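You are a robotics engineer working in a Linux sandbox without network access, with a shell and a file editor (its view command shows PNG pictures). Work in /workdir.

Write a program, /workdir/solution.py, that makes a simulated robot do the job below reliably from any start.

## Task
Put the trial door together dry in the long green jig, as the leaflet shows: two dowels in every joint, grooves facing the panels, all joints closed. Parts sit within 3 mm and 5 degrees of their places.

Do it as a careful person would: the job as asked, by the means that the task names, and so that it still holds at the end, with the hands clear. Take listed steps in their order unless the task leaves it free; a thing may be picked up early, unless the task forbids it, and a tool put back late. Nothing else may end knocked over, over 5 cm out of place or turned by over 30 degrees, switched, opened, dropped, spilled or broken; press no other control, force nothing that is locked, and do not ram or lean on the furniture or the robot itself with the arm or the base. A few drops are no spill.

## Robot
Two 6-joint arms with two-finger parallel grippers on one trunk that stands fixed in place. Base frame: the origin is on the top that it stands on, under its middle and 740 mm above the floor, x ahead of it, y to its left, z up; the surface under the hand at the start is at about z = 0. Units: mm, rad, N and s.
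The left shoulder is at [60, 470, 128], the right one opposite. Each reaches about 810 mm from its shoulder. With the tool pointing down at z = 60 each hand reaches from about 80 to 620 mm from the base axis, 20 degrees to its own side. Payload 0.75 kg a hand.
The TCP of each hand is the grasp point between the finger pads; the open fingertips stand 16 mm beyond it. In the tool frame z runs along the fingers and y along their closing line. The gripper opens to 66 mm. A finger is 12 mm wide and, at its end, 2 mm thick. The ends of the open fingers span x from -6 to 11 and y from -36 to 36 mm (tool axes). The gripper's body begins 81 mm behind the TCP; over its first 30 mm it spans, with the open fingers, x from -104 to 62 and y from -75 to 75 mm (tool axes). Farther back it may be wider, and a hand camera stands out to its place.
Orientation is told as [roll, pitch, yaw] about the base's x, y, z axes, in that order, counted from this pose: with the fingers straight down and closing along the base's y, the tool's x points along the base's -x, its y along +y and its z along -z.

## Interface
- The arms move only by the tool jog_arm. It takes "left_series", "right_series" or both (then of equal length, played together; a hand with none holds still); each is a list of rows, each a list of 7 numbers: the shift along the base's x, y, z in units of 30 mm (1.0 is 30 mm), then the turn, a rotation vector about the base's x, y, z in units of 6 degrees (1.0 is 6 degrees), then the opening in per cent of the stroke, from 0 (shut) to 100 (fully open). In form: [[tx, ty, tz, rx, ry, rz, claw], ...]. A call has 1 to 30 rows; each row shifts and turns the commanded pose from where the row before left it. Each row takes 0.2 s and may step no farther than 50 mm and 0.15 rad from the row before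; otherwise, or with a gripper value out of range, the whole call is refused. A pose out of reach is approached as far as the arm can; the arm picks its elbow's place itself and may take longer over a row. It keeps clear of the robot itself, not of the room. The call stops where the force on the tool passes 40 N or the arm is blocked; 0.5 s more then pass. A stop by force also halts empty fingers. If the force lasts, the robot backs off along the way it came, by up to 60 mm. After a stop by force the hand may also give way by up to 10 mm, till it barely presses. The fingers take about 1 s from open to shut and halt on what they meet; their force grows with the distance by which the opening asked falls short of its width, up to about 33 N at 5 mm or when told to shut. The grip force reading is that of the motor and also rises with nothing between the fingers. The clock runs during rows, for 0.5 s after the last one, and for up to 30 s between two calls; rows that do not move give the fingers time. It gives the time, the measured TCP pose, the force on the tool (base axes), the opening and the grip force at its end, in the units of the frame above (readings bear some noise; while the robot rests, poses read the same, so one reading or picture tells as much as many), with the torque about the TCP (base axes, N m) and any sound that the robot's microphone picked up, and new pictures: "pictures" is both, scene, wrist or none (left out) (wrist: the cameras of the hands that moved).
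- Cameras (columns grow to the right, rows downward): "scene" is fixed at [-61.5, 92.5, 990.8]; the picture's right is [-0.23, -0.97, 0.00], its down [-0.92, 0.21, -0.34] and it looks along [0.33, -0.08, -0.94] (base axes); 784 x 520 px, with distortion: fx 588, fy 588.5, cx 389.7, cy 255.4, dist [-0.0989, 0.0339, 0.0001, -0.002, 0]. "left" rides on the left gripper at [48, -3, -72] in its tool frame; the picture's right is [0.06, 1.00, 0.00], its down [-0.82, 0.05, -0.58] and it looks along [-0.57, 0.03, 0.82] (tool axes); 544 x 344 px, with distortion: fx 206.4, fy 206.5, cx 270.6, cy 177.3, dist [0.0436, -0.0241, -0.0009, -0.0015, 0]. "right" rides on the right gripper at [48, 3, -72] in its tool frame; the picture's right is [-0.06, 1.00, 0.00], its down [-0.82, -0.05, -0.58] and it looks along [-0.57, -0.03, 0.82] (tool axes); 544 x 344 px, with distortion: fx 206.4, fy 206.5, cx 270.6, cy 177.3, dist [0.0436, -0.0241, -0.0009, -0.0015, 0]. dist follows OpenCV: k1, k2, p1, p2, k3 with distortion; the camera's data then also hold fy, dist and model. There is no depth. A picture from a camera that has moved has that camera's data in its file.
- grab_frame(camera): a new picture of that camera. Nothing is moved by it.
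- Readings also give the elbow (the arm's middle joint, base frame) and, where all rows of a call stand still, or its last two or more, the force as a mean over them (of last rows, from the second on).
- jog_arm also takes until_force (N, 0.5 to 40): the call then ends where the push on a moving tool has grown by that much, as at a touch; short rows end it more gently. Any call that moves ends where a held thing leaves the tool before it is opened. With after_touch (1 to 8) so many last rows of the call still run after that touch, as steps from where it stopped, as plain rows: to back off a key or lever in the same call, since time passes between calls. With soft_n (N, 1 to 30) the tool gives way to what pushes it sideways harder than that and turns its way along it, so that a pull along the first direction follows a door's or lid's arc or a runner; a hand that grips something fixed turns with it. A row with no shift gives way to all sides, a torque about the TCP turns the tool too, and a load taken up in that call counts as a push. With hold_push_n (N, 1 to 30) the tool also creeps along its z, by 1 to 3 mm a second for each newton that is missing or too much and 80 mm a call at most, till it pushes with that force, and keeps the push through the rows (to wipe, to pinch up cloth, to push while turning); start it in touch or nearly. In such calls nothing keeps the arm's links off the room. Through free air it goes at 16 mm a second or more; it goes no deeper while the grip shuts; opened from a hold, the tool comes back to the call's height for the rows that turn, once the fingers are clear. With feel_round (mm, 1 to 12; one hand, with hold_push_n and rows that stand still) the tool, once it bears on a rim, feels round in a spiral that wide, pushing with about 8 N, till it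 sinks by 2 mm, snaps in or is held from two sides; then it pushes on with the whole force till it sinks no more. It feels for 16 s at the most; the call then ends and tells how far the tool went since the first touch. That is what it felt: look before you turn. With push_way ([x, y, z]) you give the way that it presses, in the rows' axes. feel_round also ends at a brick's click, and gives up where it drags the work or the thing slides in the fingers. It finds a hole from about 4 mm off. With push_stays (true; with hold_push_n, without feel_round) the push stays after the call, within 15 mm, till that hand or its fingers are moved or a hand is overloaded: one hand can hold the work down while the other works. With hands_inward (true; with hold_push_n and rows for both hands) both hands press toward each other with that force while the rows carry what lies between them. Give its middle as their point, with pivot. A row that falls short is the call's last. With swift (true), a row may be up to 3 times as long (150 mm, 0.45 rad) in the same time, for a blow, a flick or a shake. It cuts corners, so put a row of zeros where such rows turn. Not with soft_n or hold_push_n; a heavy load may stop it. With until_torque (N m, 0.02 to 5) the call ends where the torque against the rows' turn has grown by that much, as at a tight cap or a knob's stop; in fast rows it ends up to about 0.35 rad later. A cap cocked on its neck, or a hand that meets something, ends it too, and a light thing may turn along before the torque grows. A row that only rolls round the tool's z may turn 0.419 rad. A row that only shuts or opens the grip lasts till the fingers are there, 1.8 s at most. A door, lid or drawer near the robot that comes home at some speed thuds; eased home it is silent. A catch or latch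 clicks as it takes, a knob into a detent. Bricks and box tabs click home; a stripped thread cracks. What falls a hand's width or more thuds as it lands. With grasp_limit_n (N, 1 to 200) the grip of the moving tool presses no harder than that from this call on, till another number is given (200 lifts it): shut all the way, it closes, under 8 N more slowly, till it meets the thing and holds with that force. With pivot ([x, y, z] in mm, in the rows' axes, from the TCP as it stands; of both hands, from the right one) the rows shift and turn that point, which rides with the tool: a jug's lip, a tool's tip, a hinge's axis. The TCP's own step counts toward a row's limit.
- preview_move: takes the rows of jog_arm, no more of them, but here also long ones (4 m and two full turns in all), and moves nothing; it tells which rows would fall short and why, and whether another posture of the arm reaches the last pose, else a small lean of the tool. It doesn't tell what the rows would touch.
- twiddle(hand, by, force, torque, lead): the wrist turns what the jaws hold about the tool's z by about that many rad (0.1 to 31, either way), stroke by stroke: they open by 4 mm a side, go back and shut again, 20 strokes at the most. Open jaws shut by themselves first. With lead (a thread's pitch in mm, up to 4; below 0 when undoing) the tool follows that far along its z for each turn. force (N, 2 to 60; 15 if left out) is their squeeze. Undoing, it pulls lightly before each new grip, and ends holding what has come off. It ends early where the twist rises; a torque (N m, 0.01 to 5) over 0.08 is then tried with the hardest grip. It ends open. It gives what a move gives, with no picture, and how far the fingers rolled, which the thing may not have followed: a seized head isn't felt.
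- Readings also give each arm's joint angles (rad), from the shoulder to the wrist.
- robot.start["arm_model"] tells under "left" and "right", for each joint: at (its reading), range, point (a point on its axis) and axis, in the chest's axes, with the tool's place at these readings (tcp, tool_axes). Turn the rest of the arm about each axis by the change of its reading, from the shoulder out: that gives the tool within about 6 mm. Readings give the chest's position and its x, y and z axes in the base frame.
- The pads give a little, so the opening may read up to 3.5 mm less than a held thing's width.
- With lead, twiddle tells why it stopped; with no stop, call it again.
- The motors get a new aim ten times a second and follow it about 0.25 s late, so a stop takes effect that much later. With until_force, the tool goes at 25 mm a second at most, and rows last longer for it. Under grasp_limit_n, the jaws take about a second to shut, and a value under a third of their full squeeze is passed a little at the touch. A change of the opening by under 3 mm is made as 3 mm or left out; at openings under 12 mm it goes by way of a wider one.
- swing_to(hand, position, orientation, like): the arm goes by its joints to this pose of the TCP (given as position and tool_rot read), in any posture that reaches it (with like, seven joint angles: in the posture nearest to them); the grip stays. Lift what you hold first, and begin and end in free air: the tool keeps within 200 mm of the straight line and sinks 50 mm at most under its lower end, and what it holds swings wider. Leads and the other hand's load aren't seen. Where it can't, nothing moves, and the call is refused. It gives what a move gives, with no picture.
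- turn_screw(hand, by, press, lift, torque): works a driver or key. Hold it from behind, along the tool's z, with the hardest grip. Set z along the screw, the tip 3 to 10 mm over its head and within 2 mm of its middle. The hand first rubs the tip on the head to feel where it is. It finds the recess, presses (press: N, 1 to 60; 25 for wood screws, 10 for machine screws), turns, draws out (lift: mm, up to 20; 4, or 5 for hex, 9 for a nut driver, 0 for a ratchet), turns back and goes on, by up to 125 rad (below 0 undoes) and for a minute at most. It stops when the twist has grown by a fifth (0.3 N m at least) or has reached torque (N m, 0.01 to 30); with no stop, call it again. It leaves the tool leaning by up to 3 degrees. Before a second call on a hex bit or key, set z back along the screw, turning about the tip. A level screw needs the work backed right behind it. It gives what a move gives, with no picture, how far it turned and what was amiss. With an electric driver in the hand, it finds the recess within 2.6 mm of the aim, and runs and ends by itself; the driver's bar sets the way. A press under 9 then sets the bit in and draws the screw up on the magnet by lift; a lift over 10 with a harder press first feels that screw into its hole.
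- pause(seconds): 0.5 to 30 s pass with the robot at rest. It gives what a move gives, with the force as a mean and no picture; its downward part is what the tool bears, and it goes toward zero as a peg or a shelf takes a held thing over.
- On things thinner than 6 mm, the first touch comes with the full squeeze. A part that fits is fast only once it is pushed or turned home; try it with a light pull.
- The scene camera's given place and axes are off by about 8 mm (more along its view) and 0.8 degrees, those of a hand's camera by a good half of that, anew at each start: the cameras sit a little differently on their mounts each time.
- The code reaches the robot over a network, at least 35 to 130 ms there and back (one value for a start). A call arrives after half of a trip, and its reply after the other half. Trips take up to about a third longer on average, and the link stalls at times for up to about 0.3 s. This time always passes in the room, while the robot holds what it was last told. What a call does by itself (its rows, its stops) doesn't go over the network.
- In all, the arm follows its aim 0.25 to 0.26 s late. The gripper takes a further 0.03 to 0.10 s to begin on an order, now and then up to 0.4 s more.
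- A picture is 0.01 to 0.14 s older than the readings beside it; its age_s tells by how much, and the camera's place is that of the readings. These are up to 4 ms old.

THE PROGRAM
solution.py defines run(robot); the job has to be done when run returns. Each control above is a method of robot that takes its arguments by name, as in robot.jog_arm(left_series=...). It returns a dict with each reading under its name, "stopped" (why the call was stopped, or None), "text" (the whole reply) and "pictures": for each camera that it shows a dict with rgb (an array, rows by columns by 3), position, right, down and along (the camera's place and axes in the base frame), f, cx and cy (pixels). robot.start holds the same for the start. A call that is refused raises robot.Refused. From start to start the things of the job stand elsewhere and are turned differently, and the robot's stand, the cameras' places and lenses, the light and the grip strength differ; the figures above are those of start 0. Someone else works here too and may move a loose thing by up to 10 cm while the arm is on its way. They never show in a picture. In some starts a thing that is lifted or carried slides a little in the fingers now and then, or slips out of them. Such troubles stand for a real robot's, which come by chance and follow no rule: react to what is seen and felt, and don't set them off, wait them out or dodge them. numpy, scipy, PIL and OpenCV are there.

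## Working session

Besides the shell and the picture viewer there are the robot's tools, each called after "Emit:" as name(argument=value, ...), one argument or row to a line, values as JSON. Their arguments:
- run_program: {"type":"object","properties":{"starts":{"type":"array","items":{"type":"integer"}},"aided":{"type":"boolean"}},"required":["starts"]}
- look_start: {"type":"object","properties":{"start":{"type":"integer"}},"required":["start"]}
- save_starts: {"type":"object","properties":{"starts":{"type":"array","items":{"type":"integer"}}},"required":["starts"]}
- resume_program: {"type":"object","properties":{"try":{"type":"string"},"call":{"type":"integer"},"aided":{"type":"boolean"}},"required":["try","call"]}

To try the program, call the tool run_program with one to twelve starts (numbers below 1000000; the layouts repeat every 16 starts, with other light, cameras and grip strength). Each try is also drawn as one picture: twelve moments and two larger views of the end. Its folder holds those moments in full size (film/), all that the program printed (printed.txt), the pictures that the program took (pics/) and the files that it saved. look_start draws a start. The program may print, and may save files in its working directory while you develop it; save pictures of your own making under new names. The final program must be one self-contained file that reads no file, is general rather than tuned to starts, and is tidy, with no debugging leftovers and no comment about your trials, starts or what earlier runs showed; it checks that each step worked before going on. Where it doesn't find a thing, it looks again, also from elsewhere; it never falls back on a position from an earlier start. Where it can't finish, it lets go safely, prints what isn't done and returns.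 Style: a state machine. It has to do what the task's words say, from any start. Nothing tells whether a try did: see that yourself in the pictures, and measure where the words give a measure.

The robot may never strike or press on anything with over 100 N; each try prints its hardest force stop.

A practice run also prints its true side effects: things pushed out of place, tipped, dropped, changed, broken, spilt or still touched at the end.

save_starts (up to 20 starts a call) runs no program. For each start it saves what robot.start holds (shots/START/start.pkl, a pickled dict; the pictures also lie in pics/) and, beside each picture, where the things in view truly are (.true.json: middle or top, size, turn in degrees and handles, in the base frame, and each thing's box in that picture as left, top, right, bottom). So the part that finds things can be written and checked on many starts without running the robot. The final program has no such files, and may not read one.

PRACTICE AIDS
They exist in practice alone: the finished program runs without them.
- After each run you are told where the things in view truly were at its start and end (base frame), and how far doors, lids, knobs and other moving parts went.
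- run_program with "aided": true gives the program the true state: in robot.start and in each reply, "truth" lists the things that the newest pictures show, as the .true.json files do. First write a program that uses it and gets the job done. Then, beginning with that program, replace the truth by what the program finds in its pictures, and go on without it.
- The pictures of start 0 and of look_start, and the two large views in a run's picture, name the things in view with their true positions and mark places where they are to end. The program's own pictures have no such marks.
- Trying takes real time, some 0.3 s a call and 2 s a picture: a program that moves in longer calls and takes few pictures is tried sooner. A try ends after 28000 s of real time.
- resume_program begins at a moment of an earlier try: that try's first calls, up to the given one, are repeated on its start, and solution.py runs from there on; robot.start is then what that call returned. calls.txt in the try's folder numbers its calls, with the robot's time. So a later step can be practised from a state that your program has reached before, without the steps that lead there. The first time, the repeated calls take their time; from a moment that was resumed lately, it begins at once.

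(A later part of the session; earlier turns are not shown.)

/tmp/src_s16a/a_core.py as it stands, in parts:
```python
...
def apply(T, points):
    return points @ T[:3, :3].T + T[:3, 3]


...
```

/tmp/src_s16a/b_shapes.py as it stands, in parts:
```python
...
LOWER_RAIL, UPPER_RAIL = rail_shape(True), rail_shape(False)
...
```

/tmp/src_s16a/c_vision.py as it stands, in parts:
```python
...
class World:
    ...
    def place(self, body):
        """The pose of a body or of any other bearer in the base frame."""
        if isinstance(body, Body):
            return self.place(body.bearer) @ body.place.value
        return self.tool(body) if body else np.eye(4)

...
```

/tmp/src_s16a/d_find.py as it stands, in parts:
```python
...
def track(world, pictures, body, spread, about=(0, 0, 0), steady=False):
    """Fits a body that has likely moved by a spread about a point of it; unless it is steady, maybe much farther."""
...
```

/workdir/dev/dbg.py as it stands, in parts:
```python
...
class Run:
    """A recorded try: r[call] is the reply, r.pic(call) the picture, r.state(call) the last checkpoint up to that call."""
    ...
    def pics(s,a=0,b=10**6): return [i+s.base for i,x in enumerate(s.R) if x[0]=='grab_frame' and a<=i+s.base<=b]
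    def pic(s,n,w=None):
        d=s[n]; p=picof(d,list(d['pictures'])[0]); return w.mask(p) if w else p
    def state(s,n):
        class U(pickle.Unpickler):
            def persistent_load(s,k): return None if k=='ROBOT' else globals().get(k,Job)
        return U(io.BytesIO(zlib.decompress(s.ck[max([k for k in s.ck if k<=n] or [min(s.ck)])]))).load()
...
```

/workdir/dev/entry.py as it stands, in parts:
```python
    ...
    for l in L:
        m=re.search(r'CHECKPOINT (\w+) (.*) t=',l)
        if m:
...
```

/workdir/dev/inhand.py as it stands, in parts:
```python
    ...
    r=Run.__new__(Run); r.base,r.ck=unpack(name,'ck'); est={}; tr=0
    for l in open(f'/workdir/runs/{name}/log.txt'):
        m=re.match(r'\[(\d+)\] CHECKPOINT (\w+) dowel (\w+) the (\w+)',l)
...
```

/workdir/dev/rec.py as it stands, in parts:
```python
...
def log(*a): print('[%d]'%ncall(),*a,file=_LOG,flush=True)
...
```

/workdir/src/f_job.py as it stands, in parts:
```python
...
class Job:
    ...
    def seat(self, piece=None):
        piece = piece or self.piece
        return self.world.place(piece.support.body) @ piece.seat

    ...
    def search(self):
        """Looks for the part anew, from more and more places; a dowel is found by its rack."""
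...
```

View /workdir/pics/a.png

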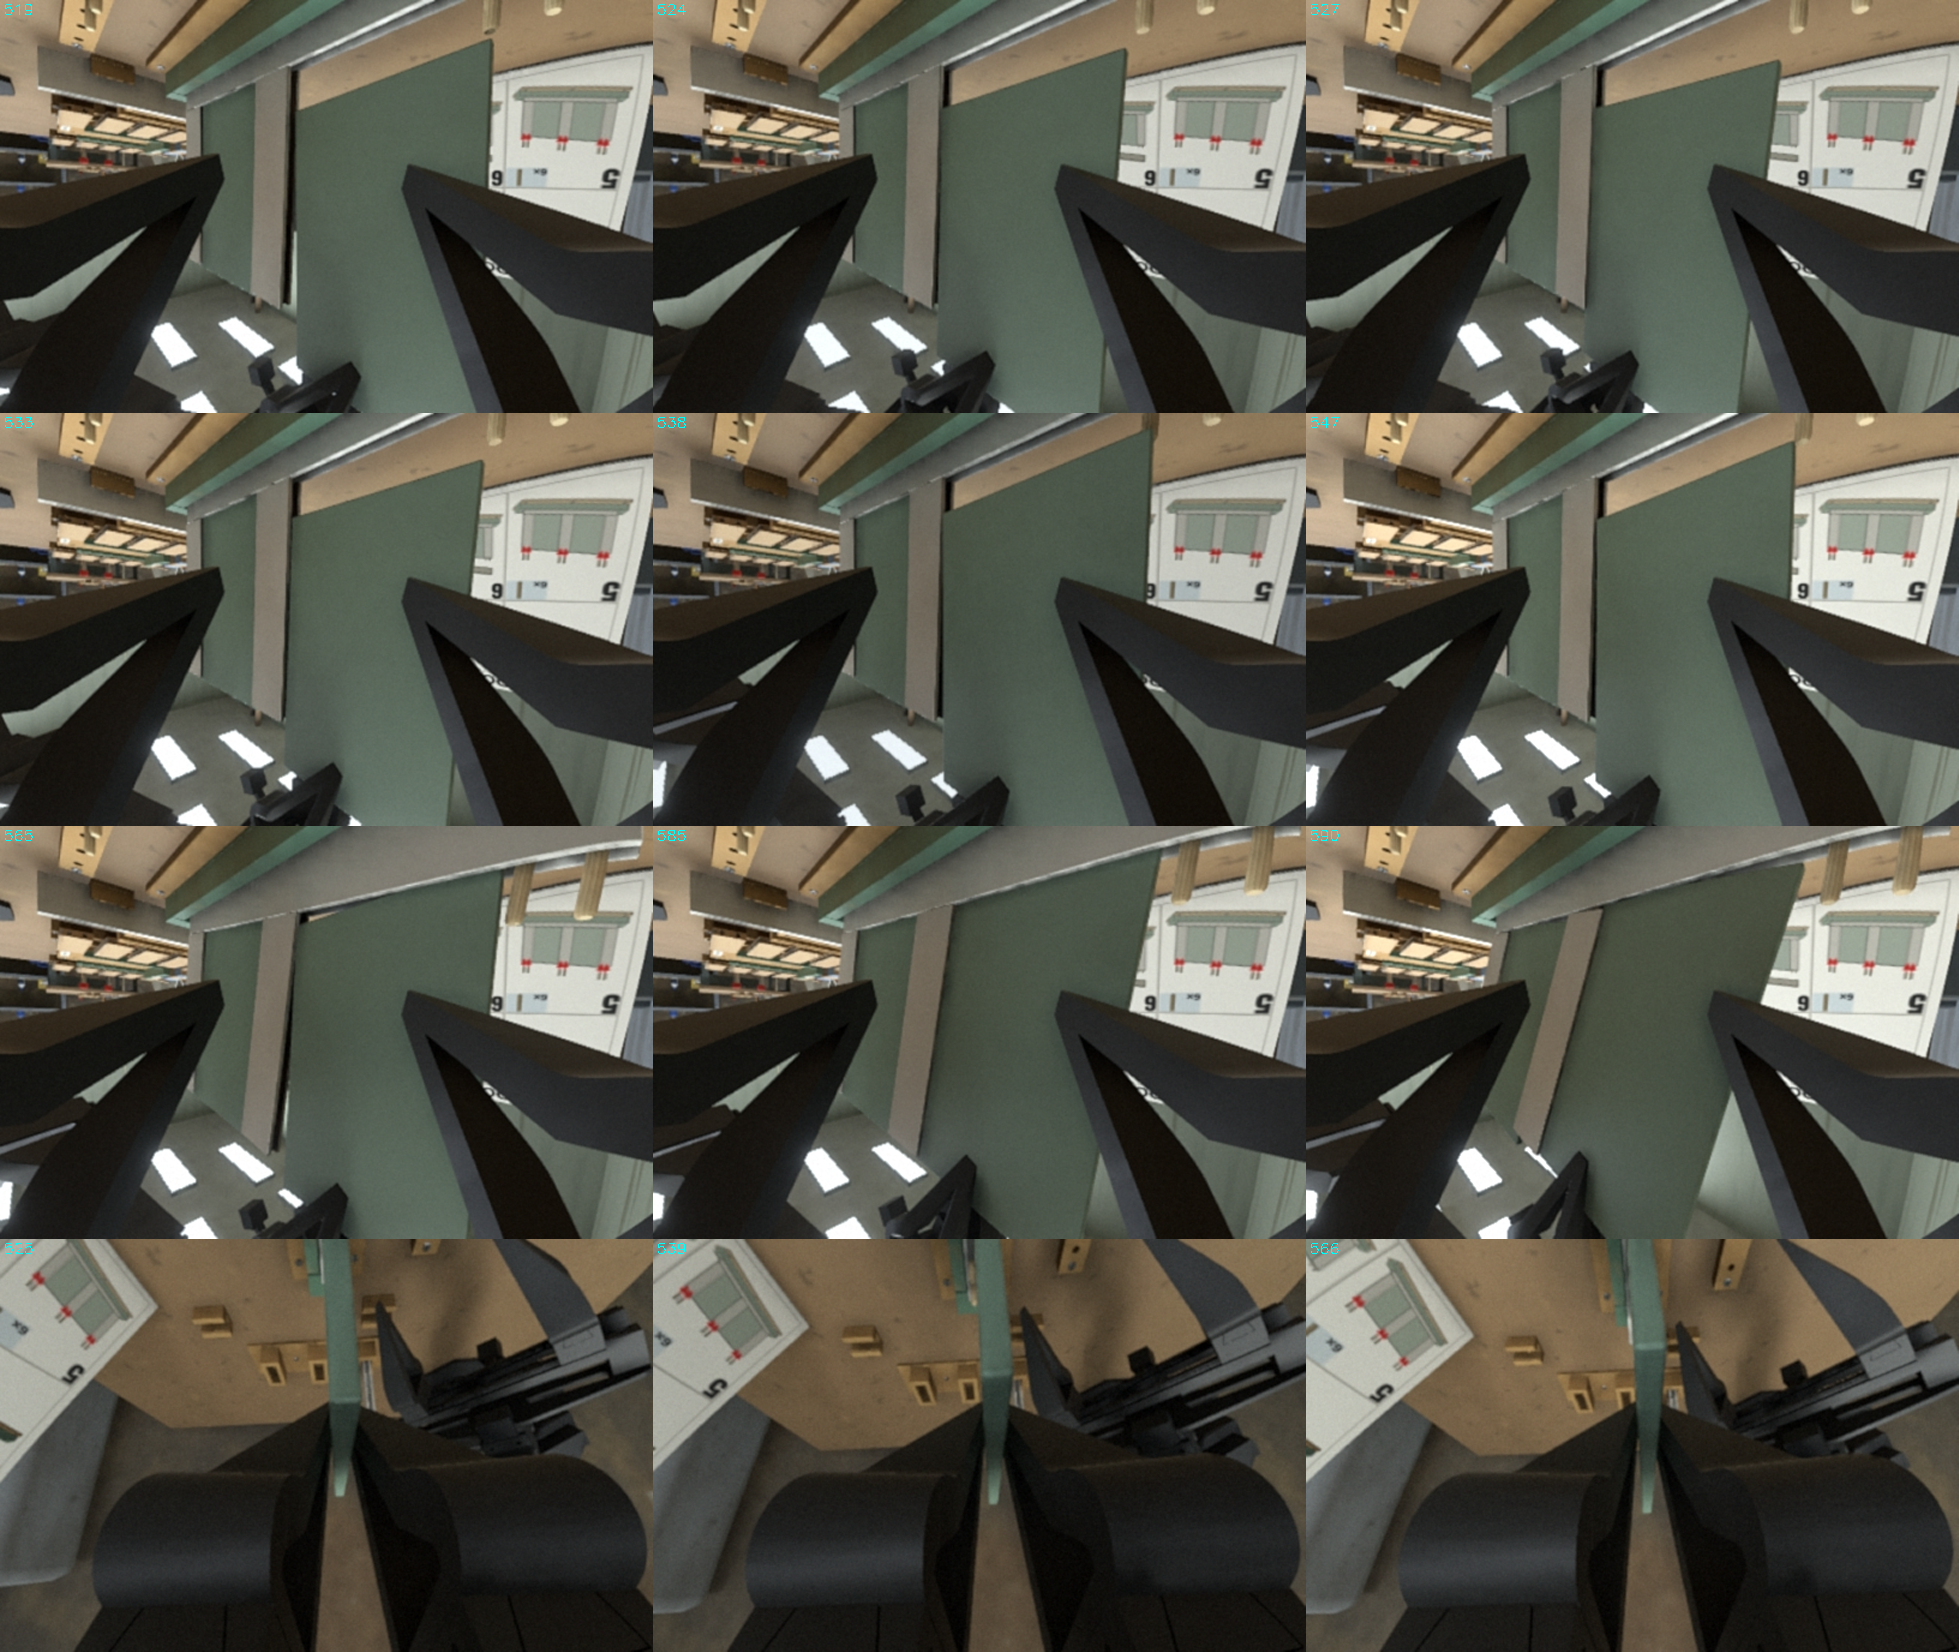

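```bash
cd /workdir && cat dev/seen.py dev/rd.py; python3 dev/seen.py 053_start66 510 560; dev/lr 053_start66 491 502; dev/lr 053_start66 520 556
```

```text
"""seen.py run from to: the held part's pose against its seat after each look, with the pinch point's and the grip's roll"""
exec(open('/workdir/dev/dbg.py').read())
r=Run(sys.argv[1]); P=set(r.pics()); a,b=map(int,sys.argv[2:4])
for n in sorted(r.ck):
    if not a<=n<=b or n not in P: continue
    j=r.state(n); w=j.world
    if not j.holding(): continue
    g=difference(j.piece.grip@j.part.place.value,np.eye(4))
    nb=' '.join('%s%s'%(p.name[:7],np.r_[(w.place(p.body)-j.seat(p))[:3,3],apply(w.place(p.body)-j.seat(p),180*Z)[:2]].round(1)) for p in j.done if p.body in j.neighbours() and p.shape not in (DOWEL,LOWER_RAIL))
    print(n,j.state[:5],fd(j.miss(j.seat())),'pinch',j.miss(j.seat(),j.pinch())[:2].round(1),'slip %.1f'%(g[3]/DEG),nb)
"""rd.py run hand from to: readings of one hand"""
exec(open('/workdir/dev/dbg.py').read())
r=Run(sys.argv[1]); h=sys.argv[2]
for n in range(int(sys.argv[3]),int(sys.argv[4])+1):
    d=r[n]
    if d['call']=='grab_frame': continue
    j=r.state(n); w=j.world; w.moved(h,read_posture(d,h))
    print(n,d['call'][:5],len(d['args'].get(h+'_series',[])),fmt(w.tool(h)),'F',np.round(d[h+'_ft_force']),'w',d[h+'_grip_width'],'q',np.round(w.q[h]/DEG),' '.join(extra(d['text']))[:150])
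512 slide [-0.34 13.06 35.45 -4.27  0.15  0.16] pinch [ 0.1 25.8] slip 0.1 muntin[-0.  -0.1  0.1  0.5 -0.2]
515 slide [-1.15  8.92 32.79 -4.13  0.43  0.02] pinch [ 0.1 21.2] slip 0.0 muntin[-0.1 -0.1  0.2  0.6 -0.1]
520 slide [-0.1   9.18 33.01 -3.86  0.32 -0.1 ] pinch [ 0.8 20.7] slip 0.1 muntin[-0.1 -0.1  0.2  0.5 -0.1]
525 zip [-0.14  2.45 32.25 -1.56 -0.01 -0.05] pinch [-0.2  7.1] slip 1.8 muntin[-0.1 -0.1  0.2 -0.1  0.1]
528 zip [-1.52  3.31 35.35  1.01  0.21  0.12] pinch [-0.9  0.3] slip 3.9 muntin[-0.1 -0.1  0.2 -0.9  0.2]
531 zip [-0.48  4.11 34.71  0.31  0.13 -0.08] pinch [-0.1  3.2] slip 5.2 muntin[-0.  -0.1  0.2  0.3  0.4]
534 back_ [-0.1   4.8  31.77 -0.28  0.17  0.07] pinch [0.4 5.6] slip 6.0 muntin[-0.  -0.1  0.2  0.2  0.5]
539 slide [-8.29 11.12 29.51 -3.16  1.14  0.15] pinch [-4.9 20.5] slip 7.2 muntin[-0.  -0.1  0.2  0.3  0.5]
548 slide [-3.63  6.71 30.91 -3.67 -0.02  0.36] pinch [-3.7 17.6] slip 7.0 muntin[-0.  -0.1  0.2  0.5  0.5]
556 slide [-3.13 13.02 34.9  -1.36 -0.24  0.23] pinch [-3.9 17.1] slip 9.1 muntin[-0.  -0.1  0.2  0.6  0.5]
[491] look [0.85 0.73 0.88 0. 0. 0.96 0.72]
[491] look door 0.72
[491] RESULT muntin [ 0.32 -0.12 0.14 0.03 0.09 0.01] 0.72 0.5
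[491] ## choose muntin t=1184
[491] grip right 28 0 39 0.9 39
[491] grip right 28 5 36 6.1 33
[491] grip right 28 15 36 6.1 40
[491] grip right 24 0 39 4.9 38
[491] grip right 24 5 39 4.9 40
[491] ## reach left panel t=1184
[495] look [0. 0.]
[495] look part 0.9
[495] ## grasp left panel t=1203
[502] width 4.4 28.0
[502] ## hoist left panel t=1214
[520] look [0.85 0.57 0.96 0.94 0. 0.63]
[520] look load 0.95
[520] align [-0.18 0.31 -1.02 -0.36 0.31 -0.1 ]
[523] slid blind [-0.54 -2.22 35.85 -3.22 0.03 -0.14] [ 8.74 14.89 5.06]
[525] look [0.82 0.6 0.94 0.82 0. 0.78]
[525] look load 0.94
[525] slid [-0.2 2.48 33.86 -1.56 -0.01 -0.05] aside 2.5 6.5
[525] ## zip left panel t=1267
[526] slid blind [-1.22 -3. 36.01 -1.1 0.19 0.07] [-1.84 -1.45 -5.42]
[528] look [0.87 0.61 0.94 0.85 0. 0.85]
[528] look load 0.91
[528] slid [-1.39 3.32 34.32 1.01 0.21 0.12] aside 3.3 0.7
[529] slid blind [-0.06 0.99 35.47 -1. 0.09 -0.16] [-4.88 -8.18 -5.54]
[531] look [0.86 0.6 0.93 0.41 0. 0.78]
[531] look load 0.88
[531] slid [-0.56 4.11 34.4 0.31 0.13 -0.08] aside 4.1 3.3
[532] slid blind [-0.09 3.49 33.33 -1.01 0.17 0.02] [3.11 5.02 3.92]
[534] look [0.84 0.65 0.87 0.88 0. 0.75]
[534] look load 0.92
[534] slid [-0.03 4.81 32.06 -0.28 0.17 0.07] aside 4.8 5.5
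[534] TROUBLE zip the panel does not find the groove
[534] ## back_off left panel t=1290
[535] ## carry left panel t=1294
[539] look [0.75 0.66 0.78 0.65 0. 0.63]
[539] wider 118.0 25 0.71
[539] look load 0.71
[539] held [-2.43 15.29 2.54 7.18 0.75 -0.08]
[539] ## slide left panel t=1297
[540] nudge [ -0.25 1.95 -10.07 0.02 0.04 0.24]
[541] nudge [ 2.06 0.02 4.91 0.99 -0.61 0.04]
[542] nudge [ -2.5 -0.01 -15.99 -0.63 0.69 -0.06]
[543] nudge [-1.15 0.02 -7.09 -0.05 0.02 0.28]
[544] nudge [ -1.05 -0.32 -10.01 -0.27 0.05 0.35]
[545] nudge [-0.28 0.98 11.73 1.47 -1.01 -0.06]
[546] nudge [ 0.63 0.22 -1.92 0.38 -0.33 -0.06]
[548] look [0.79 0.6 0.83 0.83 0. 0.77]
[548] wider 118.0 5 0.75
[548] look load 0.75
[548] align [-3.26 -2.17 -3.31 -0.17 -0.01 0.36]
[549] nudge [ 2.32 2.09 -6.77 0.33 -0.34 -0.29]
[550] nudge [-0.36 -2.49 6.94 0.8 -0.63 -0.07]
[551] nudge [ 0.7 1.27 -1.91 0.57 -0.47 -0.03]
[552] nudge [-1.04 0.39 4.82 0.86 -0.65 -0.03]
[553] nudge [ 1.29 -1. -7.37 0.01 -0.03 -0.39]
[554] nudge [ 0.41 -1.52 0.98 0.43 -0.46 -0.06]
[556] wider 42.0 25 0.29
[556] look [0.76 0.62 0.03 0. 0. 0.29]
[556] wider 118.0 5 0.61
[556] look load 0.61
[556] align [-2.9 4.04 -1.7 2.14 -0.24 0.23]
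```

```bash
cd /workdir && cat > dev/grips.py <<'EOF'
import sys,re,glob
for pre in sys.argv[1:]:
  for d in sorted(glob.glob(f'/workdir/runs/{pre}_*')):
    L=open(d+'/log.txt').read().split('\n'); g=None; out=[]; cnt={}
    for l in L:
        if '   grip ' in l: g=l.split('grip ')[1]
        m=re.search(r'CHECKPOINT reach (.*) t=',l)
        if m and 'dowel' not in m[1] and 'bottom' not in m[1]: out.append([m[1],g,int(l[1:l.index(']')])])
        m=re.search(r'CHECKPOINT release (.*) t=',l)
        if m and out and m[1]==out[-1][0] and len(out[-1])==3: out[-1].append(int(l[1:l.index(']')])-out[-1][2])
    print(d[-11:],int(d[-2:])%16,' | '.join('%s %s n%s'%(''.join(w[0] for w in o[0].split()).upper(),o[1].replace('right','r').replace('left','l'),o[3] if len(o)>3 else '-') for o in out))
EOF
python3 dev/grips.py 045 053
```

```text
045_start48 0 
045_start49 1 LS l 28 0 0 39.7 80 n27 | LP r 28 0 48 28.2 65 n54 | M l 28 0 15 12.2 46 n99 | RP r 28 0 12 48.2 61 n51 | RS l 12 5 48 5.8 40 n65
045_start50 2 RS l 28 0 54 38.0 48 n30 | RP r 28 0 9 36.2 49 n38 | M l 28 0 18 17.5 62 n53 | LP r 24 5 39 4.9 41 n44 | LS l 28 0 0 14.3 79 n83 | TR r 20 0 24 13.6 48 n29
045_start51 3 RS l 28 0 51 38.0 47 n- | RS l 28 0 51 37.9 47 n- | RS l 28 0 51 37.9 47 n- | RS l 28 0 51 38.0 47 n- | RS l 28 0 51 37.9 47 n28 | RP r 28 0 12 34.1 48 n93 | M l 28 0 15 17.4 61 n44 | LP r 12 0 45 6.2 41 n94 | LS l 28 0 18 17.5 95 n91 | TR r 20 0 27 13.5 48 n29
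045_start52 4 RS l 28 0 54 37.9 48 n- | RS l 28 0 54 37.5 48 n56 | RP r 28 0 12 35.2 48 n39 | M l 28 0 18 17.5 62 n38 | LP r 12 0 45 6.2 41 n40 | LS l 28 0 0 14.3 79 n48 | TR r 20 0 27 13.5 48 n47
045_start53 5 LS l 28 0 0 39.7 81 n25 | LP r 28 0 48 25.5 64 n98 | M l 28 0 15 12.2 48 n72 | RP r 28 0 15 49.7 64 n39 | RS l 12 5 48 5.8 43 n58
045_start54 6 LS l 28 0 0 39.2 81 n26 | LP r 28 0 48 27.7 66 n93 | M l 28 0 15 12.2 48 n38 | RP r 28 0 12 48.2 61 n94 | RS l 12 5 48 5.8 42 n44
045_start55 7 LS l 28 0 0 39.4 89 n24 | LP r 28 0 60 26.7 64 n45 | M l 28 0 3 14.4 48 n37 | RP r 28 0 24 51.5 63 n105 | RS l 28 0 39 5.4 50 n- | RS l 28 0 39 5.7 50 n41 | TR r 20 15 42 9.4 45 n39
045_start56 8 LS l 28 0 0 39.6 81 n25 | LP r 28 0 48 27.2 63 n40 | M l 28 0 15 12.2 47 n49 | RP r 28 0 15 49.7 63 n41 | RS l 12 5 48 5.8 41 n56 | TR r 20 0 36 13.2 45 n66
045_start57 9 RS l 28 0 54 38.1 46 n31 | RP r 28 0 12 34.9 48 n44 | M l 28 0 18 17.5 60 n43 | LP r 12 0 45 6.2 41 n56 | LS l 28 0 0 14.3 78 n49 | TR r 20 0 27 13.5 48 n32
045_start59 11 LS l 28 0 0 39.5 82 n35 | LP r 28 0 48 23.6 64 n37 | M l 28 0 15 12.2 49 n40 | RP r 28 0 15 49.7 64 n43 | RS l 12 5 48 5.8 44 n-
045_start60 12 LS l 28 0 0 39.1 80 n30 | LP r 28 0 48 28.5 64 n115 | M l 28 0 15 12.2 47 n40 | RP r 28 0 15 49.7 63 n89 | RS l 12 5 48 5.8 41 n75 | TR r 20 0 36 13.2 46 n48
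053_start61 13 RS l 28 0 54 38.0 46 n32 | RP r 28 0 12 35.2 46 n70 | M l 28 0 21 17.6 64 n48 | LP r 12 5 45 6.2 42 n55 | LS l 28 0 0 14.3 78 n45 | TR r 20 0 27 13.5 46 n37
053_start62 14 LS l 28 0 0 39.3 82 n30 | LP r 28 0 48 27.6 62 n54 | M l 28 0 15 12.2 49 n65 | RP r 28 0 15 49.7 62 n38 | RS l 12 5 48 5.8 43 n56 | TR r 20 0 39 13.1 49 n35
053_start63 15 RS l 28 0 54 38.0 47 n50 | RP r 28 0 12 35.1 49 n114 | M l 28 0 21 17.6 64 n54 | LP r 12 0 45 6.2 43 n41 | LS l 28 0 0 14.3 78 n82 | TR r 20 0 27 13.5 49 n30
053_start64 0 RS l 28 0 51 37.6 45 n80 | RP r 28 0 12 35.2 47 n64 | M l 28 0 18 17.5 63 n62 | LP r 12 5 45 6.2 43 n74 | LS l 28 -5 0 12.1 80 n46 | TR r 20 0 27 13.5 48 n44
053_start65 1 LS l 28 0 0 39.6 80 n31 | LP r 28 0 48 30.2 64 n66 | M l 28 0 15 12.2 45 n46 | RP r 28 0 15 49.7 64 n36 | RS l 12 5 48 5.8 40 n55 | TR r 20 0 36 13.2 47 n43
053_start66 2 RS l 28 0 54 38.6 48 n29 | RP r 28 0 9 36.2 49 n44 | M l 28 0 18 17.5 62 n57 | LP r 24 5 39 4.9 40 n582 | LS l 28 0 0 14.3 80 n76
053_start67 3 RS l 28 0 51 38.2 47 n66 | RP r 28 0 12 33.6 49 n40 | M l 28 0 15 17.4 61 n864
053_start68 4 RS l 28 0 54 38.0 48 n47 | RP r 28 0 12 33.4 48 n71 | M l 28 0 18 17.5 61 n78 | LP r 12 0 45 6.2 42 n105 | LS l 28 0 0 14.3 79 n50 | TR r 20 0 27 13.5 49 n28
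053_start69 5 LS l 28 0 0 39.7 81 n24 | LP r 28 0 48 27.9 64 n56 | M l 28 0 15 12.2 48 n46 | RP r 28 0 15 49.7 63 n83 | RS l 12 5 48 5.8 43 n40 | TR r 20 0 36 13.2 45 n39
053_start70 6 LS l 28 0 0 39.5 81 n32 | LP r 28 0 45 27.3 62 n123 | M l 28 0 15 12.2 47 n48 | RP r 28 0 12 48.2 62 n45 | RS l 12 5 48 5.8 42 n51 | TR r 20 0 36 13.2 49 n29
053_start71 7 LS l 28 0 0 39.5 89 n26 | LP r 28 0 60 27.5 64 n91 | M l 28 0 3 14.4 47 n87 | RP r 28 0 24 51.5 63 n40 | RS l 28 0 39 5.5 50 n- | RS l 28 0 39 5.5 50 n- | RS l 28 0 39 5.8 50 n- | RS l 28 0 39 5.7 50 n56 | TR r 20 15 42 9.0 45 n36
053_start74 10 RS l 28 0 51 37.7 46 n30 | RP r 28 0 9 32.1 45 n35 | M l 28 0 18 17.5 64 n61 | LP r 12 0 45 6.2 43 n56 | LS l 28 0 0 14.3 81 n52 | TR r 20 0 24 13.6 45 n46
```

```bash
cd /workdir && cat > dev/pc.py <<'EOF'
"""pc.py run piece: terse log of one piece"""
import sys,re
L=open(f'/workdir/runs/{sys.argv[1]}/log.txt').read().split('\n'); on=False; nn=0
for l in L:
    m=re.search(r'CHECKPOINT (\w+) (.*) t=',l)
    if m: on = m[2]==sys.argv[2] and m[1] not in('reach','grasp','hoist','choose')
    if not on: continue
    if 'nudge' in l: nn+=1; continue
    if re.search(r' look |CHECKPOINT $| watch |wider',l): continue
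    print(re.sub(r' +',' ',l).replace('CHECKPOINT','##')[:120], ('(%d nudges)'%nn if nn else '')); nn=0
EOF
python3 dev/pc.py 053_start63 'right panel'; python3 dev/pc.py 053_start70 'left panel'
```

```text
[373] ## carry right panel t=940 
[379] held [-0.04 3.6 -0.24 0.88 0.02 0. ] 
[379] ## slide right panel t=960 
[382] align [-0.22 -0.77 -0.89 -0.37 0.3 0.17] (1 nudges)
[385] slid blind [-1.35 -1.33 37.55 -3.01 -0.02 0.01] [ 6.1 10.81 5.27] 
[387] slid [-1.35 0.92 37.02 -2.3 -0.02 0.1 ] aside 0.9 6.9 
[387] ## zip right panel t=979 
[388] slid blind [-1.77 0.36 37.51 -0.53 -0.11 0.34] [2.79 6.59 2.07] 
[390] slid [-1.61 0.03 37.64 -0.55 -0.13 0.36] aside 0.0 1.5 
[391] ## poise right panel t=993 
[401] align [-1.54 -0.02 0.35 -0.7 0.35 0.05] (8 nudges)
[404] align [-0.78 -0.01 0.13 -0.66 0.07 -0.04] (1 nudges)
[404] ## lower right panel t=1008 
[405] lower [-2.14 1.89 5.15 -1.36 0.01 0.17] [-2.25 -3.19 3.15] 
[406] lower () [-2.52 4.27 3.96 -1.37 0.06 0.07] [-3.58 -5. 4.71] 
[407] lower (1.2, 1.2, 0.0) [-1.45 5.17 3.46 -1.37 0.03 -0.01] [-2.36 -5.48 4.96] 
[407] TROUBLE lower the part does not enter 
[407] ## lift right panel t=1020 
[411] ## poise right panel t=1023 
[416] align [-0.8 -0.56 -3. -2.17 0.3 -0.1 ] (3 nudges)
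[419] align [-1.24 -0.93 -0.34 -0.44 0.05 0.03] (1 nudges)
[422] align [-0.68 -0.93 -0.38 -0.52 -0.01 0.03] (1 nudges)
[422] ## lower right panel t=1036 
[423] lower [-2.09 -1.08 5.02 -1.26 0.07 0.13] [-1.72 -1.61 2.73] 
[424] lower () [-2.27 -0.28 4.14 -1.26 0.07 0.22] [-1.06 -1.15 6.33] 
[425] lower (1.2, 1.2, 0.0) [-2.21 2.97 3.43 -0.92 0.12 0.25] [1.55 2.29 8.65] 
[425] TROUBLE lower the part does not enter 
[425] ## lift right panel t=1048 
[429] ## poise right panel t=1051 
[439] align [-0.7 -0.46 -2.54 -0.37 0.63 -0.04] (8 nudges)
[449] align [-0.65 -0.41 -2.41 -0.35 0.65 -0.02] (8 nudges)
[459] align [-0.64 -0.35 -2.44 -0.32 0.64 -0. ] (8 nudges)
[469] align [-0.64 -0.07 -2.36 -0.31 0.63 0.02] (8 nudges)
[469] ## lower right panel t=1104 
[470] lower [-1.08 -0.79 3.86 -1.07 0.46 0.08] [-3.07 -2.39 1.81] 
[471] lower () [-1.44 -0.1 3.41 -1. 0.55 0.09] [0.26 1.18 8.32] 
[472] lower (1.2, 1.2, 0.0) [-0.86 2.92 2.38 -0.71 0.44 0.15] [-0.25 -1.11 7.45] 
[472] ## push right panel t=1115 
[473] pushed [-1.34 0.83 0.29 0.12 0.13 0.22] [-0.94 1.52 0.28] [2.74 4.54 9.38] 
[474] pushed [-0.2 0.02 -0.2 0.24 0.04 0.11] [-0.06 0.34 -0.22] [ 3.37 3.91 13.4 ] 
[477] seen [-0.25 -1.75 1.55 -0.11 0.04 0.1 ] 
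[477] ## release right panel t=1129 
[479] ## check right panel t=1134 
[481] RESULT right panel [-0.47 -1.01 0.78 -0.15 -0.09 0.02] 0.91 -0.9 
[354] ## carry left panel t=872 
[361] held [-0.05 -0.3 -0.75 0.2 -0.01 -0.04] 
[361] ## slide left panel t=893 
[364] align [ 2.15 0.66 0.21 0.43 -0.43 -0.4 ] (1 nudges)
[368] align [ 0.52 -0.91 0.15 0.2 -0.37 -0.09] (2 nudges)
[371] slid blind [ 0.76 3.62 37.96 3.41 -0.27 0.06] [-3.41 -6.65 -2.77] 
[373] slid [-0.57 -2.75 35.35 1.33 -0.01 0.21] aside 2.7 6.2 
[373] ## zip left panel t=916 
[374] slid blind [ 2.53 2.38 37.13 1.23 -0.2 -0.21] [-2.16 -5.97 -0.69] 
[376] slid [ 1.22 -1.36 35.73 0.13 0.01 -0.04] aside 1.4 1.7 
[377] slid blind [-0.35 0.21 36.31 1. 0.16 -0.17] [ 1.34 1.01 -2.43] 
[379] slid [-0.13 -1.85 35.64 0.38 0.07 -0.05] aside 1.8 2.9 
[380] slid blind [-1.27 0.1 31.42 0.73 0.59 -0.11] [-4.24 -8.23 -0.97] 
[382] slid [-0.58 1.32 32.6 1.31 0.54 -0.32] aside -1.3 2.1 
[383] ## poise left panel t=943 
[393] align [ 1.39 -0. 3.72 -0. 0.16 0.03] (8 nudges)
[403] align [ 1.17 -0. 3.75 -0. 0.21 0.03] (8 nudges)
[413] align [ 1.12 -0. 3.72 -0. 0.24 0.03] (8 nudges)
[423] align [ 1.07 -0. 3.74 -0. 0.25 0.04] (8 nudges)
[433] align [ 1.05 -0. 3.74 -0. 0.26 0.04] (8 nudges)
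[433] ## lower left panel t=1003 
[434] lower [ 1.96 1.41 13.17 1.12 0.13 0.01] [-0.9 -3.01 6.59] 
[435] lower () [ 2.21 1.22 10.73 1.13 0.3 -0.09] [1.3 0.89 7.33] 
[436] lower (1.2, 1.2, 0.0) [ 3.15 0.25 5.61 0.86 0.48 -0.14] [-1.61 -3.5 3.39] 
[436] TROUBLE lower the part does not enter 
[436] ## lift left panel t=1014 
[440] ## poise left panel t=1016 
[450] align [ 0.1 0. -2.06 -0. 0.4 0.01] (8 nudges)
[459] align [ 0.31 0.01 -2.01 -0. 0.35 0.02] (7 nudges)
[459] ## lower left panel t=1039 
[460] lower [1.57 0.73 6.55 0.65 0.35 0.04] [ -6.63 -11.81 -0.42] 
[461] lower () [ 1.17 0.59 3.05 0.44 0.68 -0.13] [-5.01 -9.95 3.82] 
[461] ## push left panel t=1044 
[462] pushed [ 1.09 -0.93 0.48 -0.34 -0.04 -0.07] [ 0.98 -0.96 0.47] [-2.11 -5.09 4. ] 
[463] pushed [-1.82 1.13 0.21 -0.07 -0.1 0.1 ] [-2.11 0.33 0.2 ] [-3.9 -5.95 3.93] 
[464] pushed [ 0.35 1.1 -0.2 0.02 -0.03 -0.26] [ 0.28 0.05 -0.2 ] [ 0.88 -0.28 9.09] 
[467] seen [-0.3 1.34 0.24 0.07 0.07 -0.27] 
[467] ## release left panel t=1064 
[469] ## check left panel t=1069 
[471] RESULT left panel [-0.95 1.33 -0.37 -0.11 -0.29 0.03] 0.94 -0.9 
```

```bash
cd /workdir && cat dev/dbg.py; cat dev/t_plan.py | head -80
```

```text
import sys,pickle,glob,time
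import os
if os.path.exists("/workdir/pics/a.png"): os.remove("/workdir/pics/a.png")
exec(''.join(open(f).read() for f in sorted(glob.glob('/workdir/src/[a-z]_*.py'))))
np.set_printoptions(precision=2,suppress=True,linewidth=200)
def toolof(d,h): return pose(d[h+'_position'],Rotation.from_euler('xyz',d[h+'_tool_rot']).as_matrix()@TOOL_DOWN)
def picof(d,c):
    return Picture(c,d['pictures'][c],d)
def worldof(d):
    return World(picof(d,'scene').told,{h:inv(toolof(d,h))@picof(d,h).told for h in SIDE},{h:read_posture(d,h) for h in SIDE})
def sheet(ims,c,name='/workdir/pics/a.png'):
    H=max(i.shape[0] for i in ims);W=max(i.shape[1] for i in ims)
    ims=[cv2.copyMakeBorder(i,0,H-i.shape[0],0,W-i.shape[1],0) for i in ims]
    while len(ims)%c: ims.append(ims[0]*0)
    cv2.imwrite(name,np.vstack([np.hstack(ims[i:i+c]) for i in range(0,len(ims),c)])[:,:,::-1])
def overlay(w,p,sc=2,bodies=None):
    im=p.rgb.copy(); im[~p.free]=im[~p.free]//2+np.uint8([0,0,60])
    im=cv2.resize(im,None,fx=sc,fy=sc,interpolation=cv2.INTER_CUBIC)
    for b in bodies or w.bodies:
        P=w.outline(p,b)[0]; q=np.round((p.pixels(apply(w.view(p,b)[0],P))+.5)*sc-.5).astype(int); [cv2.circle(im,(int(a),int(b)),int(sc//3),(255,0,255),-1) for a,b in q]
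    return im
def loadrec(run):
    R=pickle.load(open(f'/workdir/runs/{run}/rec.pkl','rb')); out=[]; last=None
    for n,k,r in R:
        if 'time_s' in r: last=r
        d=dict(last); d.update(call=n,args=k,text=r['text'],pictures={c:dict(p,rgb=cv2.imdecode(p['rgb'],1)) for c,p in r['pictures'].items()}); out.append(d)
    return out
def extra(t): return [l for l in t.split('\n') if not l.startswith(('left_','right_','chest','time_s')) and 'joints allow' not in l]
import io,zlib
def fmt(T): return '%s %s'%(np.round(T[:3,3],1),np.round(Rotation.from_matrix(T[:3,:3]).as_euler('xyz',degrees=True),2))
def fd(d): return np.round(np.r_[d[:3],d[3:]/DEG],2)
def unpack(run,name):
    return pickle.loads(b''.join(open(f,'rb').read() for f in sorted(glob.glob(f'/workdir/runs/{run}/{name}.*'))))
class Run:
    """A recorded try: r[call] is the reply, r.pic(call) the picture, r.state(call) the last checkpoint up to that call."""
    def __init__(s,name):
        s.R=unpack(name,'rec'); s.base,s.ck=unpack(name,'ck')
    def __getitem__(s,n):
        i=n-s.base; c,k,r=s.R[i]; last=next(x[2] for x in s.R[i::-1] if 'time_s' in x[2])
        return dict(last,call=c,args=k,text=r['text'],pictures={c:dict(p,rgb=cv2.imdecode(p['rgb'],1)) for c,p in r['pictures'].items()})
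    def pics(s,a=0,b=10**6): return [i+s.base for i,x in enumerate(s.R) if x[0]=='grab_frame' and a<=i+s.base<=b]
    def pic(s,n,w=None):
        d=s[n]; p=picof(d,list(d['pictures'])[0]); return w.mask(p) if w else p
    def state(s,n):
        class U(pickle.Unpickler):
            def persistent_load(s,k): return None if k=='ROBOT' else globals().get(k,Job)
        return U(io.BytesIO(zlib.decompress(s.ck[max([k for k in s.ck if k<=n] or [min(s.ck)])]))).load()
def crop(im,c,half,sc=1):
    c=(np.array(c)*sc).astype(int); h=(np.array(half)*sc).astype(int)
    im=cv2.copyMakeBorder(im,h[1],h[1],h[0],h[0],0); c=np.clip(c,0,np.array(im.shape[1::-1])-2*h)
    return im[c[1]:c[1]+2*h[1],c[0]:c[0]+2*h[0]]
def label(im,t):
    im=np.ascontiguousarray(im); cv2.putText(im,str(t),(3,14),0,.5,(0,255,255),1); return im
note=lambda a,b:b
wider=lambda a,b,c:c
Body.share=1.0
"""t_plan.py x y [first piece]: kinematic dry run of the whole job, with no vision"""
exec(open('/workdir/dev/dbg.py').read())
LAST={}
def log(*a):
    if a[0].strip() in ('grip','watch'): LAST[a[0].strip()+' '+a[1]]=' '.join(map(str,a[2:]))
    if a[0].strip()=='touch': LAST['touch '+a[1]]=str(a[2])
def save(*a): pass
peek=save
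note=lambda a,b:b
wider=lambda a,b,c:c
class Fake:
    Refused=KeyError
    def __init__(s):
        s.T=dict(HOME); s.open={h:66. for h in SIDE}; s.t=0; s.job=None
        d=pickle.load(open('/workdir/shots/0/start.pkl','rb')); s.start=d
    def reply(s):
        r=dict(time_s=s.t,stopped=None,text='')
        for h in SIDE:
            T=s.T[h]; r[h+'_position']=T[:3,3]; r[h+'_tool_rot']=Rotation.from_matrix(T[:3,:3]@TOOL_DOWN).as_euler('xyz')
            r[h+'_joint angles']=np.insert(inverse(h,T),2,0); r[h+'_ft_force']=np.zeros(3); r[h+'_gripper_force']=0
            j=s.job; w=s.open[h]
            if j and j.part and (j.state in('grasp','straighten','clasp') or j.part.bearer==h): w=max(w,j.part.shape.size[0]-1)
            r[h+'_grip_width']=w
        return r
    def jog_arm(s,**k):
        for h in SIDE:
            for row in k.get(h+'_series',[]):
                assert norm(row[:3])*30<50 and norm(row[3:6])*6*DEG<0.15,row
                s.T[h]=pose(s.T[h][:3,3]+np.array(row[:3])*30,rot(np.array(row[3:6])*6*DEG)@s.T[h][:3,:3]); s.open[h]=row[6]*.66; s.t+=.2; LAST['elbow']=min('%03d %s %s %s'%(inverse(h,s.T[h])[2]/DEG,h,s.job.state,s.T[h][:3,3].round()),LAST.get('elbow','999'))
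        s.t+=.5
        if 'hold_push_n' in k: s.T[s.job.hand]=raised(s.T[s.job.hand],-s.job.height())
        return s.reply()
    def swing_to(s,hand,position,orientation,like):
        s.T[hand]=pose(position,Rotation.from_euler('xyz',orientation).as_matrix()@TOOL_DOWN); return s.reply()
Arm.lead=lambda s,q,w:np.zeros(6); Job.look=lambda *a,**k:[]; track=lambda *a,**k:1.0
_sw=Rig.stroke
def stroke(s,h,path,point,sway=(),force=0,**k):
    j=s.robot.job
    if force and j.state!='lower' and (j.state=='press' or j.piece.shape not in (DOWEL,UPPER_RAIL)): path=s.line(h,[raised(s.world.tool(h),-j.height()*(.3 if j.piece.shape in UPRIGHTS else 1) if j.state!='press' else apply(j.seat(),j.piece.shape.size[2]*Z)[2]-apply(s.world.tool(h),point)[2])])
    return _sw(s,h,path,point,sway)
Rig.stroke=stroke
def build(x,y,first,rail=None):
    f=Fake(); j=Job(f); f.job=j; w=j.world; j.rig.take(f.reply()); [j.rig.relax(h) for h in SIDE]; J=pose((x,y,0)); Q=turn(Z*np.pi/2)
    add=lambda s,p,R=np.eye(4):w.add(s,J@pose(p)@R,UNSURE)
    j.jig=add(JIG,(0,0,0)); j.rack=add(RACK,(-100,0,0)); add(LOWER_RAIL,*(rail or((46,248,6),Q))); add(UPPER_RAIL,(46,-248,6),Q)
    add(STILE,(-55,336,6),HALF_TURN); add(MUNTIN,(20,336,6)); add(STILE,(95,336,6)); add(PANEL,(30,-317,6),Q); add(PANEL,(30,-374,6),Q)
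    for yy,*_ in FULL_RACK.pegs: w.add(DOWEL,pose((0,yy,RACK_FLOOR)),UNSURE,j.rack)
    jig=Piece('jig',JIG,None,None,np.eye(4)); jig.body=j.jig; j.todo=leaflet(jig,y); j.state='choose'
    return f,j
if __name__=='__main__':
  f,j=build(float(sys.argv[1]),float(sys.argv[2]),sys.argv[3]); t0=time.time()
  while j.state:
    st=j.state; j.visits[st]+=1
    try: j.state=getattr(j,st)()
    except Trouble as e: print('TROUBLE',st,j.piece.name,e,LAST); raise
    if st=='check': print('%-28s t=%4.0f cpu=%3.0f'%(j.piece.name,f.t,time.time()-t0),'; '.join(k+' '+v for k,v in LAST.items()),flush=True); LAST.clear()
```

View /workdir/start0/pics/000_scene.png

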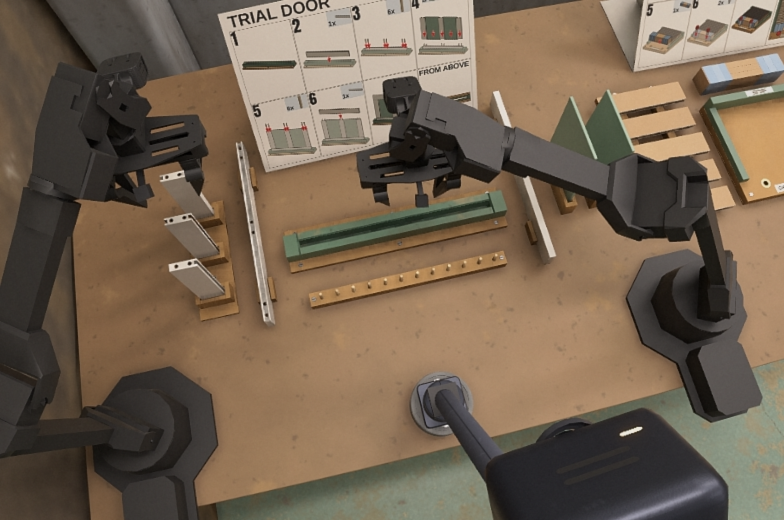

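```bash
cd /workdir && cat > dev/rel.py <<'EOF'
"""rel.py runs: each upright's top against its bores in the top rail, at every look from the top rail's poise on"""
exec(open('/workdir/dev/dbg.py').read())
log=save=peek=lambda *a:0
for name in sys.argv[1:]:
    r=Run(name); P=set(r.pics()); print(name)
    L=open(f'/workdir/runs/{name}/log.txt').read().split('\n')
    a=[int(l[1:l.index(']')]) for l in L if 'CHECKPOINT lower top rail' in l][0]
    ns=sorted({int(l[1:l.index(']')]) for l in L if ('look load' in l or 'look door' in l) and int(l[1:l.index(']')])>=a})
    for n in ns[:4]:
        j=r.state(n); w=j.world; pics=[r.pic(k,w) for k in (n-1,n)]; out=[]
        top=[b for b in w.bodies if b.shape is UPPER_RAIL][0]
        ups=sorted([p for p in j.done if p.shape in UPRIGHTS],key=lambda p:-p.seat[1,3])
        for p in ups: p.s=track(w,pics,p.body,(0.1,0.1,0.1,0.012,0.008,0.004),steady=True)
        for p in ups:
            t=apply(w.place(p.body),180*Z); rel=apply(inv(w.place(top)),t)-p.seat[1,3]*Y
            out.append('%s x%+.1f y%+.1f h%4.1f own%+.1f (%.2f)'%(p.name[0],rel[0],rel[1],-rel[2],apply(w.place(p.body)-j.seat(p),180*Z)[1],p.s))
        print('  ',n,' | '.join(out))
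EOF
timeout 550 python3 dev/rel.py 053_start62 053_start64 053_start65 053_start69 053_start70 053_start68 053_start74 053_start61 053_start63
```

```text
053_start62
   1044 l x+0.9 y+0.1 h19.1 own+0.0 (0.65) | m x+1.0 y+0.4 h18.7 own+0.4 (0.96) | r x+9.0 y+0.3 h18.3 own+0.3 (0.68)
   1053 l x-0.7 y-0.7 h 8.3 own-0.5 (0.59) | m x-1.2 y+1.1 h 8.8 own+1.4 (0.95) | r x+7.2 y-0.3 h 9.5 own+0.0 (0.81)
   1059 l x-0.0 y-1.7 h 8.6 own-0.7 (0.67) | m x+0.1 y-0.9 h 9.1 own-0.0 (0.93) | r x+0.8 y-2.0 h 9.8 own-1.0 (0.71)
   1143 l x+0.8 y-0.8 h-0.1 own-0.8 (0.88) | m x+0.2 y+0.6 h 0.0 own+0.6 (0.84) | r x+0.9 y+2.1 h 0.0 own+2.1 (0.61)
053_start64
   1048 l x+0.3 y+0.3 h20.4 own-0.3 (0.69) | m x-0.6 y+1.3 h19.3 own+0.7 (0.96) | r x+4.2 y+0.7 h17.8 own+0.2 (0.56)
   1057 l x+0.3 y-1.9 h 8.6 own-0.8 (0.56) | m x-0.7 y-0.5 h 8.4 own+0.6 (0.94) | r x+3.7 y-1.0 h 8.0 own+0.2 (0.00)
   1063 l x+0.1 y-2.0 h 8.6 own-0.8 (0.64) | m x+0.7 y-1.6 h 8.0 own-0.5 (0.94) | r x+5.5 y+0.4 h 6.9 own+1.6 (0.70)
   1153 l x-1.4 y+6.0 h 0.2 own+6.0 (0.42) | m x+2.7 y+3.6 h 0.1 own+3.6 (0.77) | r x+1.3 y+2.6 h 0.0 own+2.6 (0.69)
053_start65
   883 l x+0.1 y+0.7 h16.6 own+0.1 (0.86) | m x+0.6 y+0.8 h16.5 own+0.2 (0.98) | r x+0.2 y+0.7 h16.6 own+0.1 (0.92)
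   892 l x+1.4 y-0.4 h13.1 own+0.4 (0.82) | m x+1.1 y-0.6 h11.4 own+0.2 (0.98) | r x+0.9 y-0.7 h 9.9 own+0.2 (0.85)
   898 l x+0.3 y+2.6 h12.1 own+0.8 (0.76) | m x+0.3 y+2.6 h11.2 own+0.8 (0.95) | r x+0.9 y+3.2 h10.2 own+1.4 (0.81)
   1012 l x-0.7 y+2.0 h 9.2 own+1.8 (0.75) | m x-0.4 y+1.7 h 6.0 own+1.5 (0.95) | r x+0.8 y+0.5 h 2.4 own+0.2 (0.86)
053_start69
   968 l x+0.8 y+1.0 h18.0 own-0.1 (0.90) | m x+0.2 y+1.1 h17.8 own+0.0 (0.98) | r x-0.3 y+1.2 h18.0 own+0.1 (0.85)
   977 l x+0.5 y-0.1 h12.2 own+0.3 (0.82) | m x+0.4 y+0.2 h10.9 own+0.6 (0.95) | r x+0.4 y-0.5 h10.0 own-0.2 (0.77)
   983 l x+0.1 y+1.3 h11.8 own+0.5 (0.84) | m x+0.0 y+1.4 h11.0 own+0.5 (0.94) | r x+0.5 y+2.6 h10.3 own+1.7 (0.71)
   1037 l x+0.8 y+0.8 h-0.0 own+0.8 (0.91) | m x+0.6 y+0.4 h 0.0 own+0.4 (0.86) | r x+1.1 y+0.1 h 0.0 own+0.1 (0.78)
053_start70
   965 l x+0.8 y+0.5 h20.2 own-0.8 (0.92) | m x+0.1 y+1.6 h19.1 own+0.4 (0.98) | r x-1.3 y+0.7 h18.0 own-0.6 (0.63)
   974 l x-0.0 y-1.0 h 9.3 own-1.1 (0.83) | m x+0.1 y+1.1 h 9.3 own+1.0 (0.99) | r x-0.0 y-0.4 h 9.5 own-0.5 (0.64)
   980 l x-0.3 y-1.5 h 9.2 own-0.8 (0.81) | m x+0.2 y-1.4 h 9.5 own-0.7 (0.87) | r x+0.4 y-0.4 h 9.9 own+0.3 (0.87)
   1028 l x+0.3 y-0.4 h 0.0 own-0.4 (0.92) | m x-0.3 y+0.9 h 0.0 own+0.9 (0.86) | r x-0.2 y+0.6 h 0.0 own+0.6 (0.86)
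053_start68
   1056 l x+1.0 y+0.3 h19.2 own-0.5 (0.72) | m x+0.8 y+1.2 h17.9 own+0.4 (0.98) | r x-0.5 y+0.6 h16.6 own-0.2 (0.67)
   1065 l x+0.3 y-1.0 h12.1 own-0.5 (0.68) | m x-0.0 y+0.2 h11.0 own+0.6 (0.98) | r x-0.3 y-0.4 h 9.9 own+0.1 (0.88)
   1071 l x-1.1 y+0.1 h10.2 own-0.6 (0.66) | m x-0.4 y+0.3 h 8.4 own-0.4 (0.80) | r x+1.1 y+1.4 h 6.2 own+0.7 (0.72)
   1113 l x+0.9 y-0.9 h-0.2 own-0.9 (0.85) | m x+0.3 y+0.2 h 0.0 own+0.2 (0.83) | r x-1.8 y-0.8 h 0.1 own-0.8 (0.71)
053_start74
   966 l x-0.1 y+1.9 h19.2 own+0.8 (0.79) | m x+0.5 y+1.3 h18.6 own+0.2 (0.98) | r x-4.1 y+0.7 h17.9 own-0.4 (0.65)
   975 l x+0.4 y-0.7 h13.5 own+0.2 (0.71) | m x+0.1 y-0.2 h10.1 own+0.7 (0.98) | r x-2.0 y-1.1 h 6.7 own-0.2 (0.67)
   981 l x+0.1 y-0.1 h13.1 own+0.3 (0.70) | m x+0.2 y-0.2 h10.0 own+0.3 (0.94) | r x-1.9 y-1.1 h 6.7 own-0.7 (0.55)
   1029 l x+0.4 y+0.0 h-0.1 own+0.0 (0.84) | m x+0.3 y+0.3 h 0.0 own+0.3 (0.86) | r x-0.1 y+0.2 h 0.0 own+0.2 (0.67)
053_start61
   966 l x+0.4 y-0.5 h21.3 own-1.4 (0.78) | m x+0.7 y-0.4 h20.0 own-1.3 (0.88) | r x+0.6 y+1.0 h19.0 own+0.1 (0.79)
   975 l x+0.4 y-2.6 h13.7 own-1.5 (0.65) | m x-0.1 y-1.4 h11.3 own-0.4 (0.91) | r x-2.3 y-2.1 h 9.1 own-1.1 (0.60)
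   981 l x+0.2 y-2.1 h13.7 own-1.5 (0.76) | m x+0.2 y-1.1 h11.0 own-0.5 (0.86) | r x+0.3 y+0.0 h 8.3 own+0.6 (0.72)
   1038 l x+0.2 y-0.2 h 0.0 own-0.2 (0.89) | m x+0.0 y+0.4 h 0.0 own+0.4 (0.83) | r x-0.7 y+0.2 h-0.0 own+0.2 (0.71)
053_start63
   990 l x+1.0 y+0.8 h20.6 own-0.5 (0.76) | m x+0.3 y+2.1 h18.8 own+0.8 (0.98) | r x-1.3 y+0.5 h16.9 own-0.8 (0.59)
   999 l x-0.2 y-0.9 h12.0 own-1.0 (0.66) | m x-0.5 y+0.6 h 9.8 own+0.6 (0.95) | r x-2.3 y-0.6 h 7.5 own-0.6 (0.61)
   1005 l x-1.0 y-0.1 h10.9 own-0.2 (0.59) | m x-0.0 y-0.1 h 9.1 own-0.1 (0.95) | r x-0.8 y-0.9 h 7.2 own-1.0 (0.81)
   1062 l x+0.6 y+0.7 h-0.1 own+0.7 (0.69) | m x+0.5 y-0.4 h 0.0 own-0.4 (0.86) | r x-1.1 y-0.9 h-0.0 own-0.9 (0.68)
```

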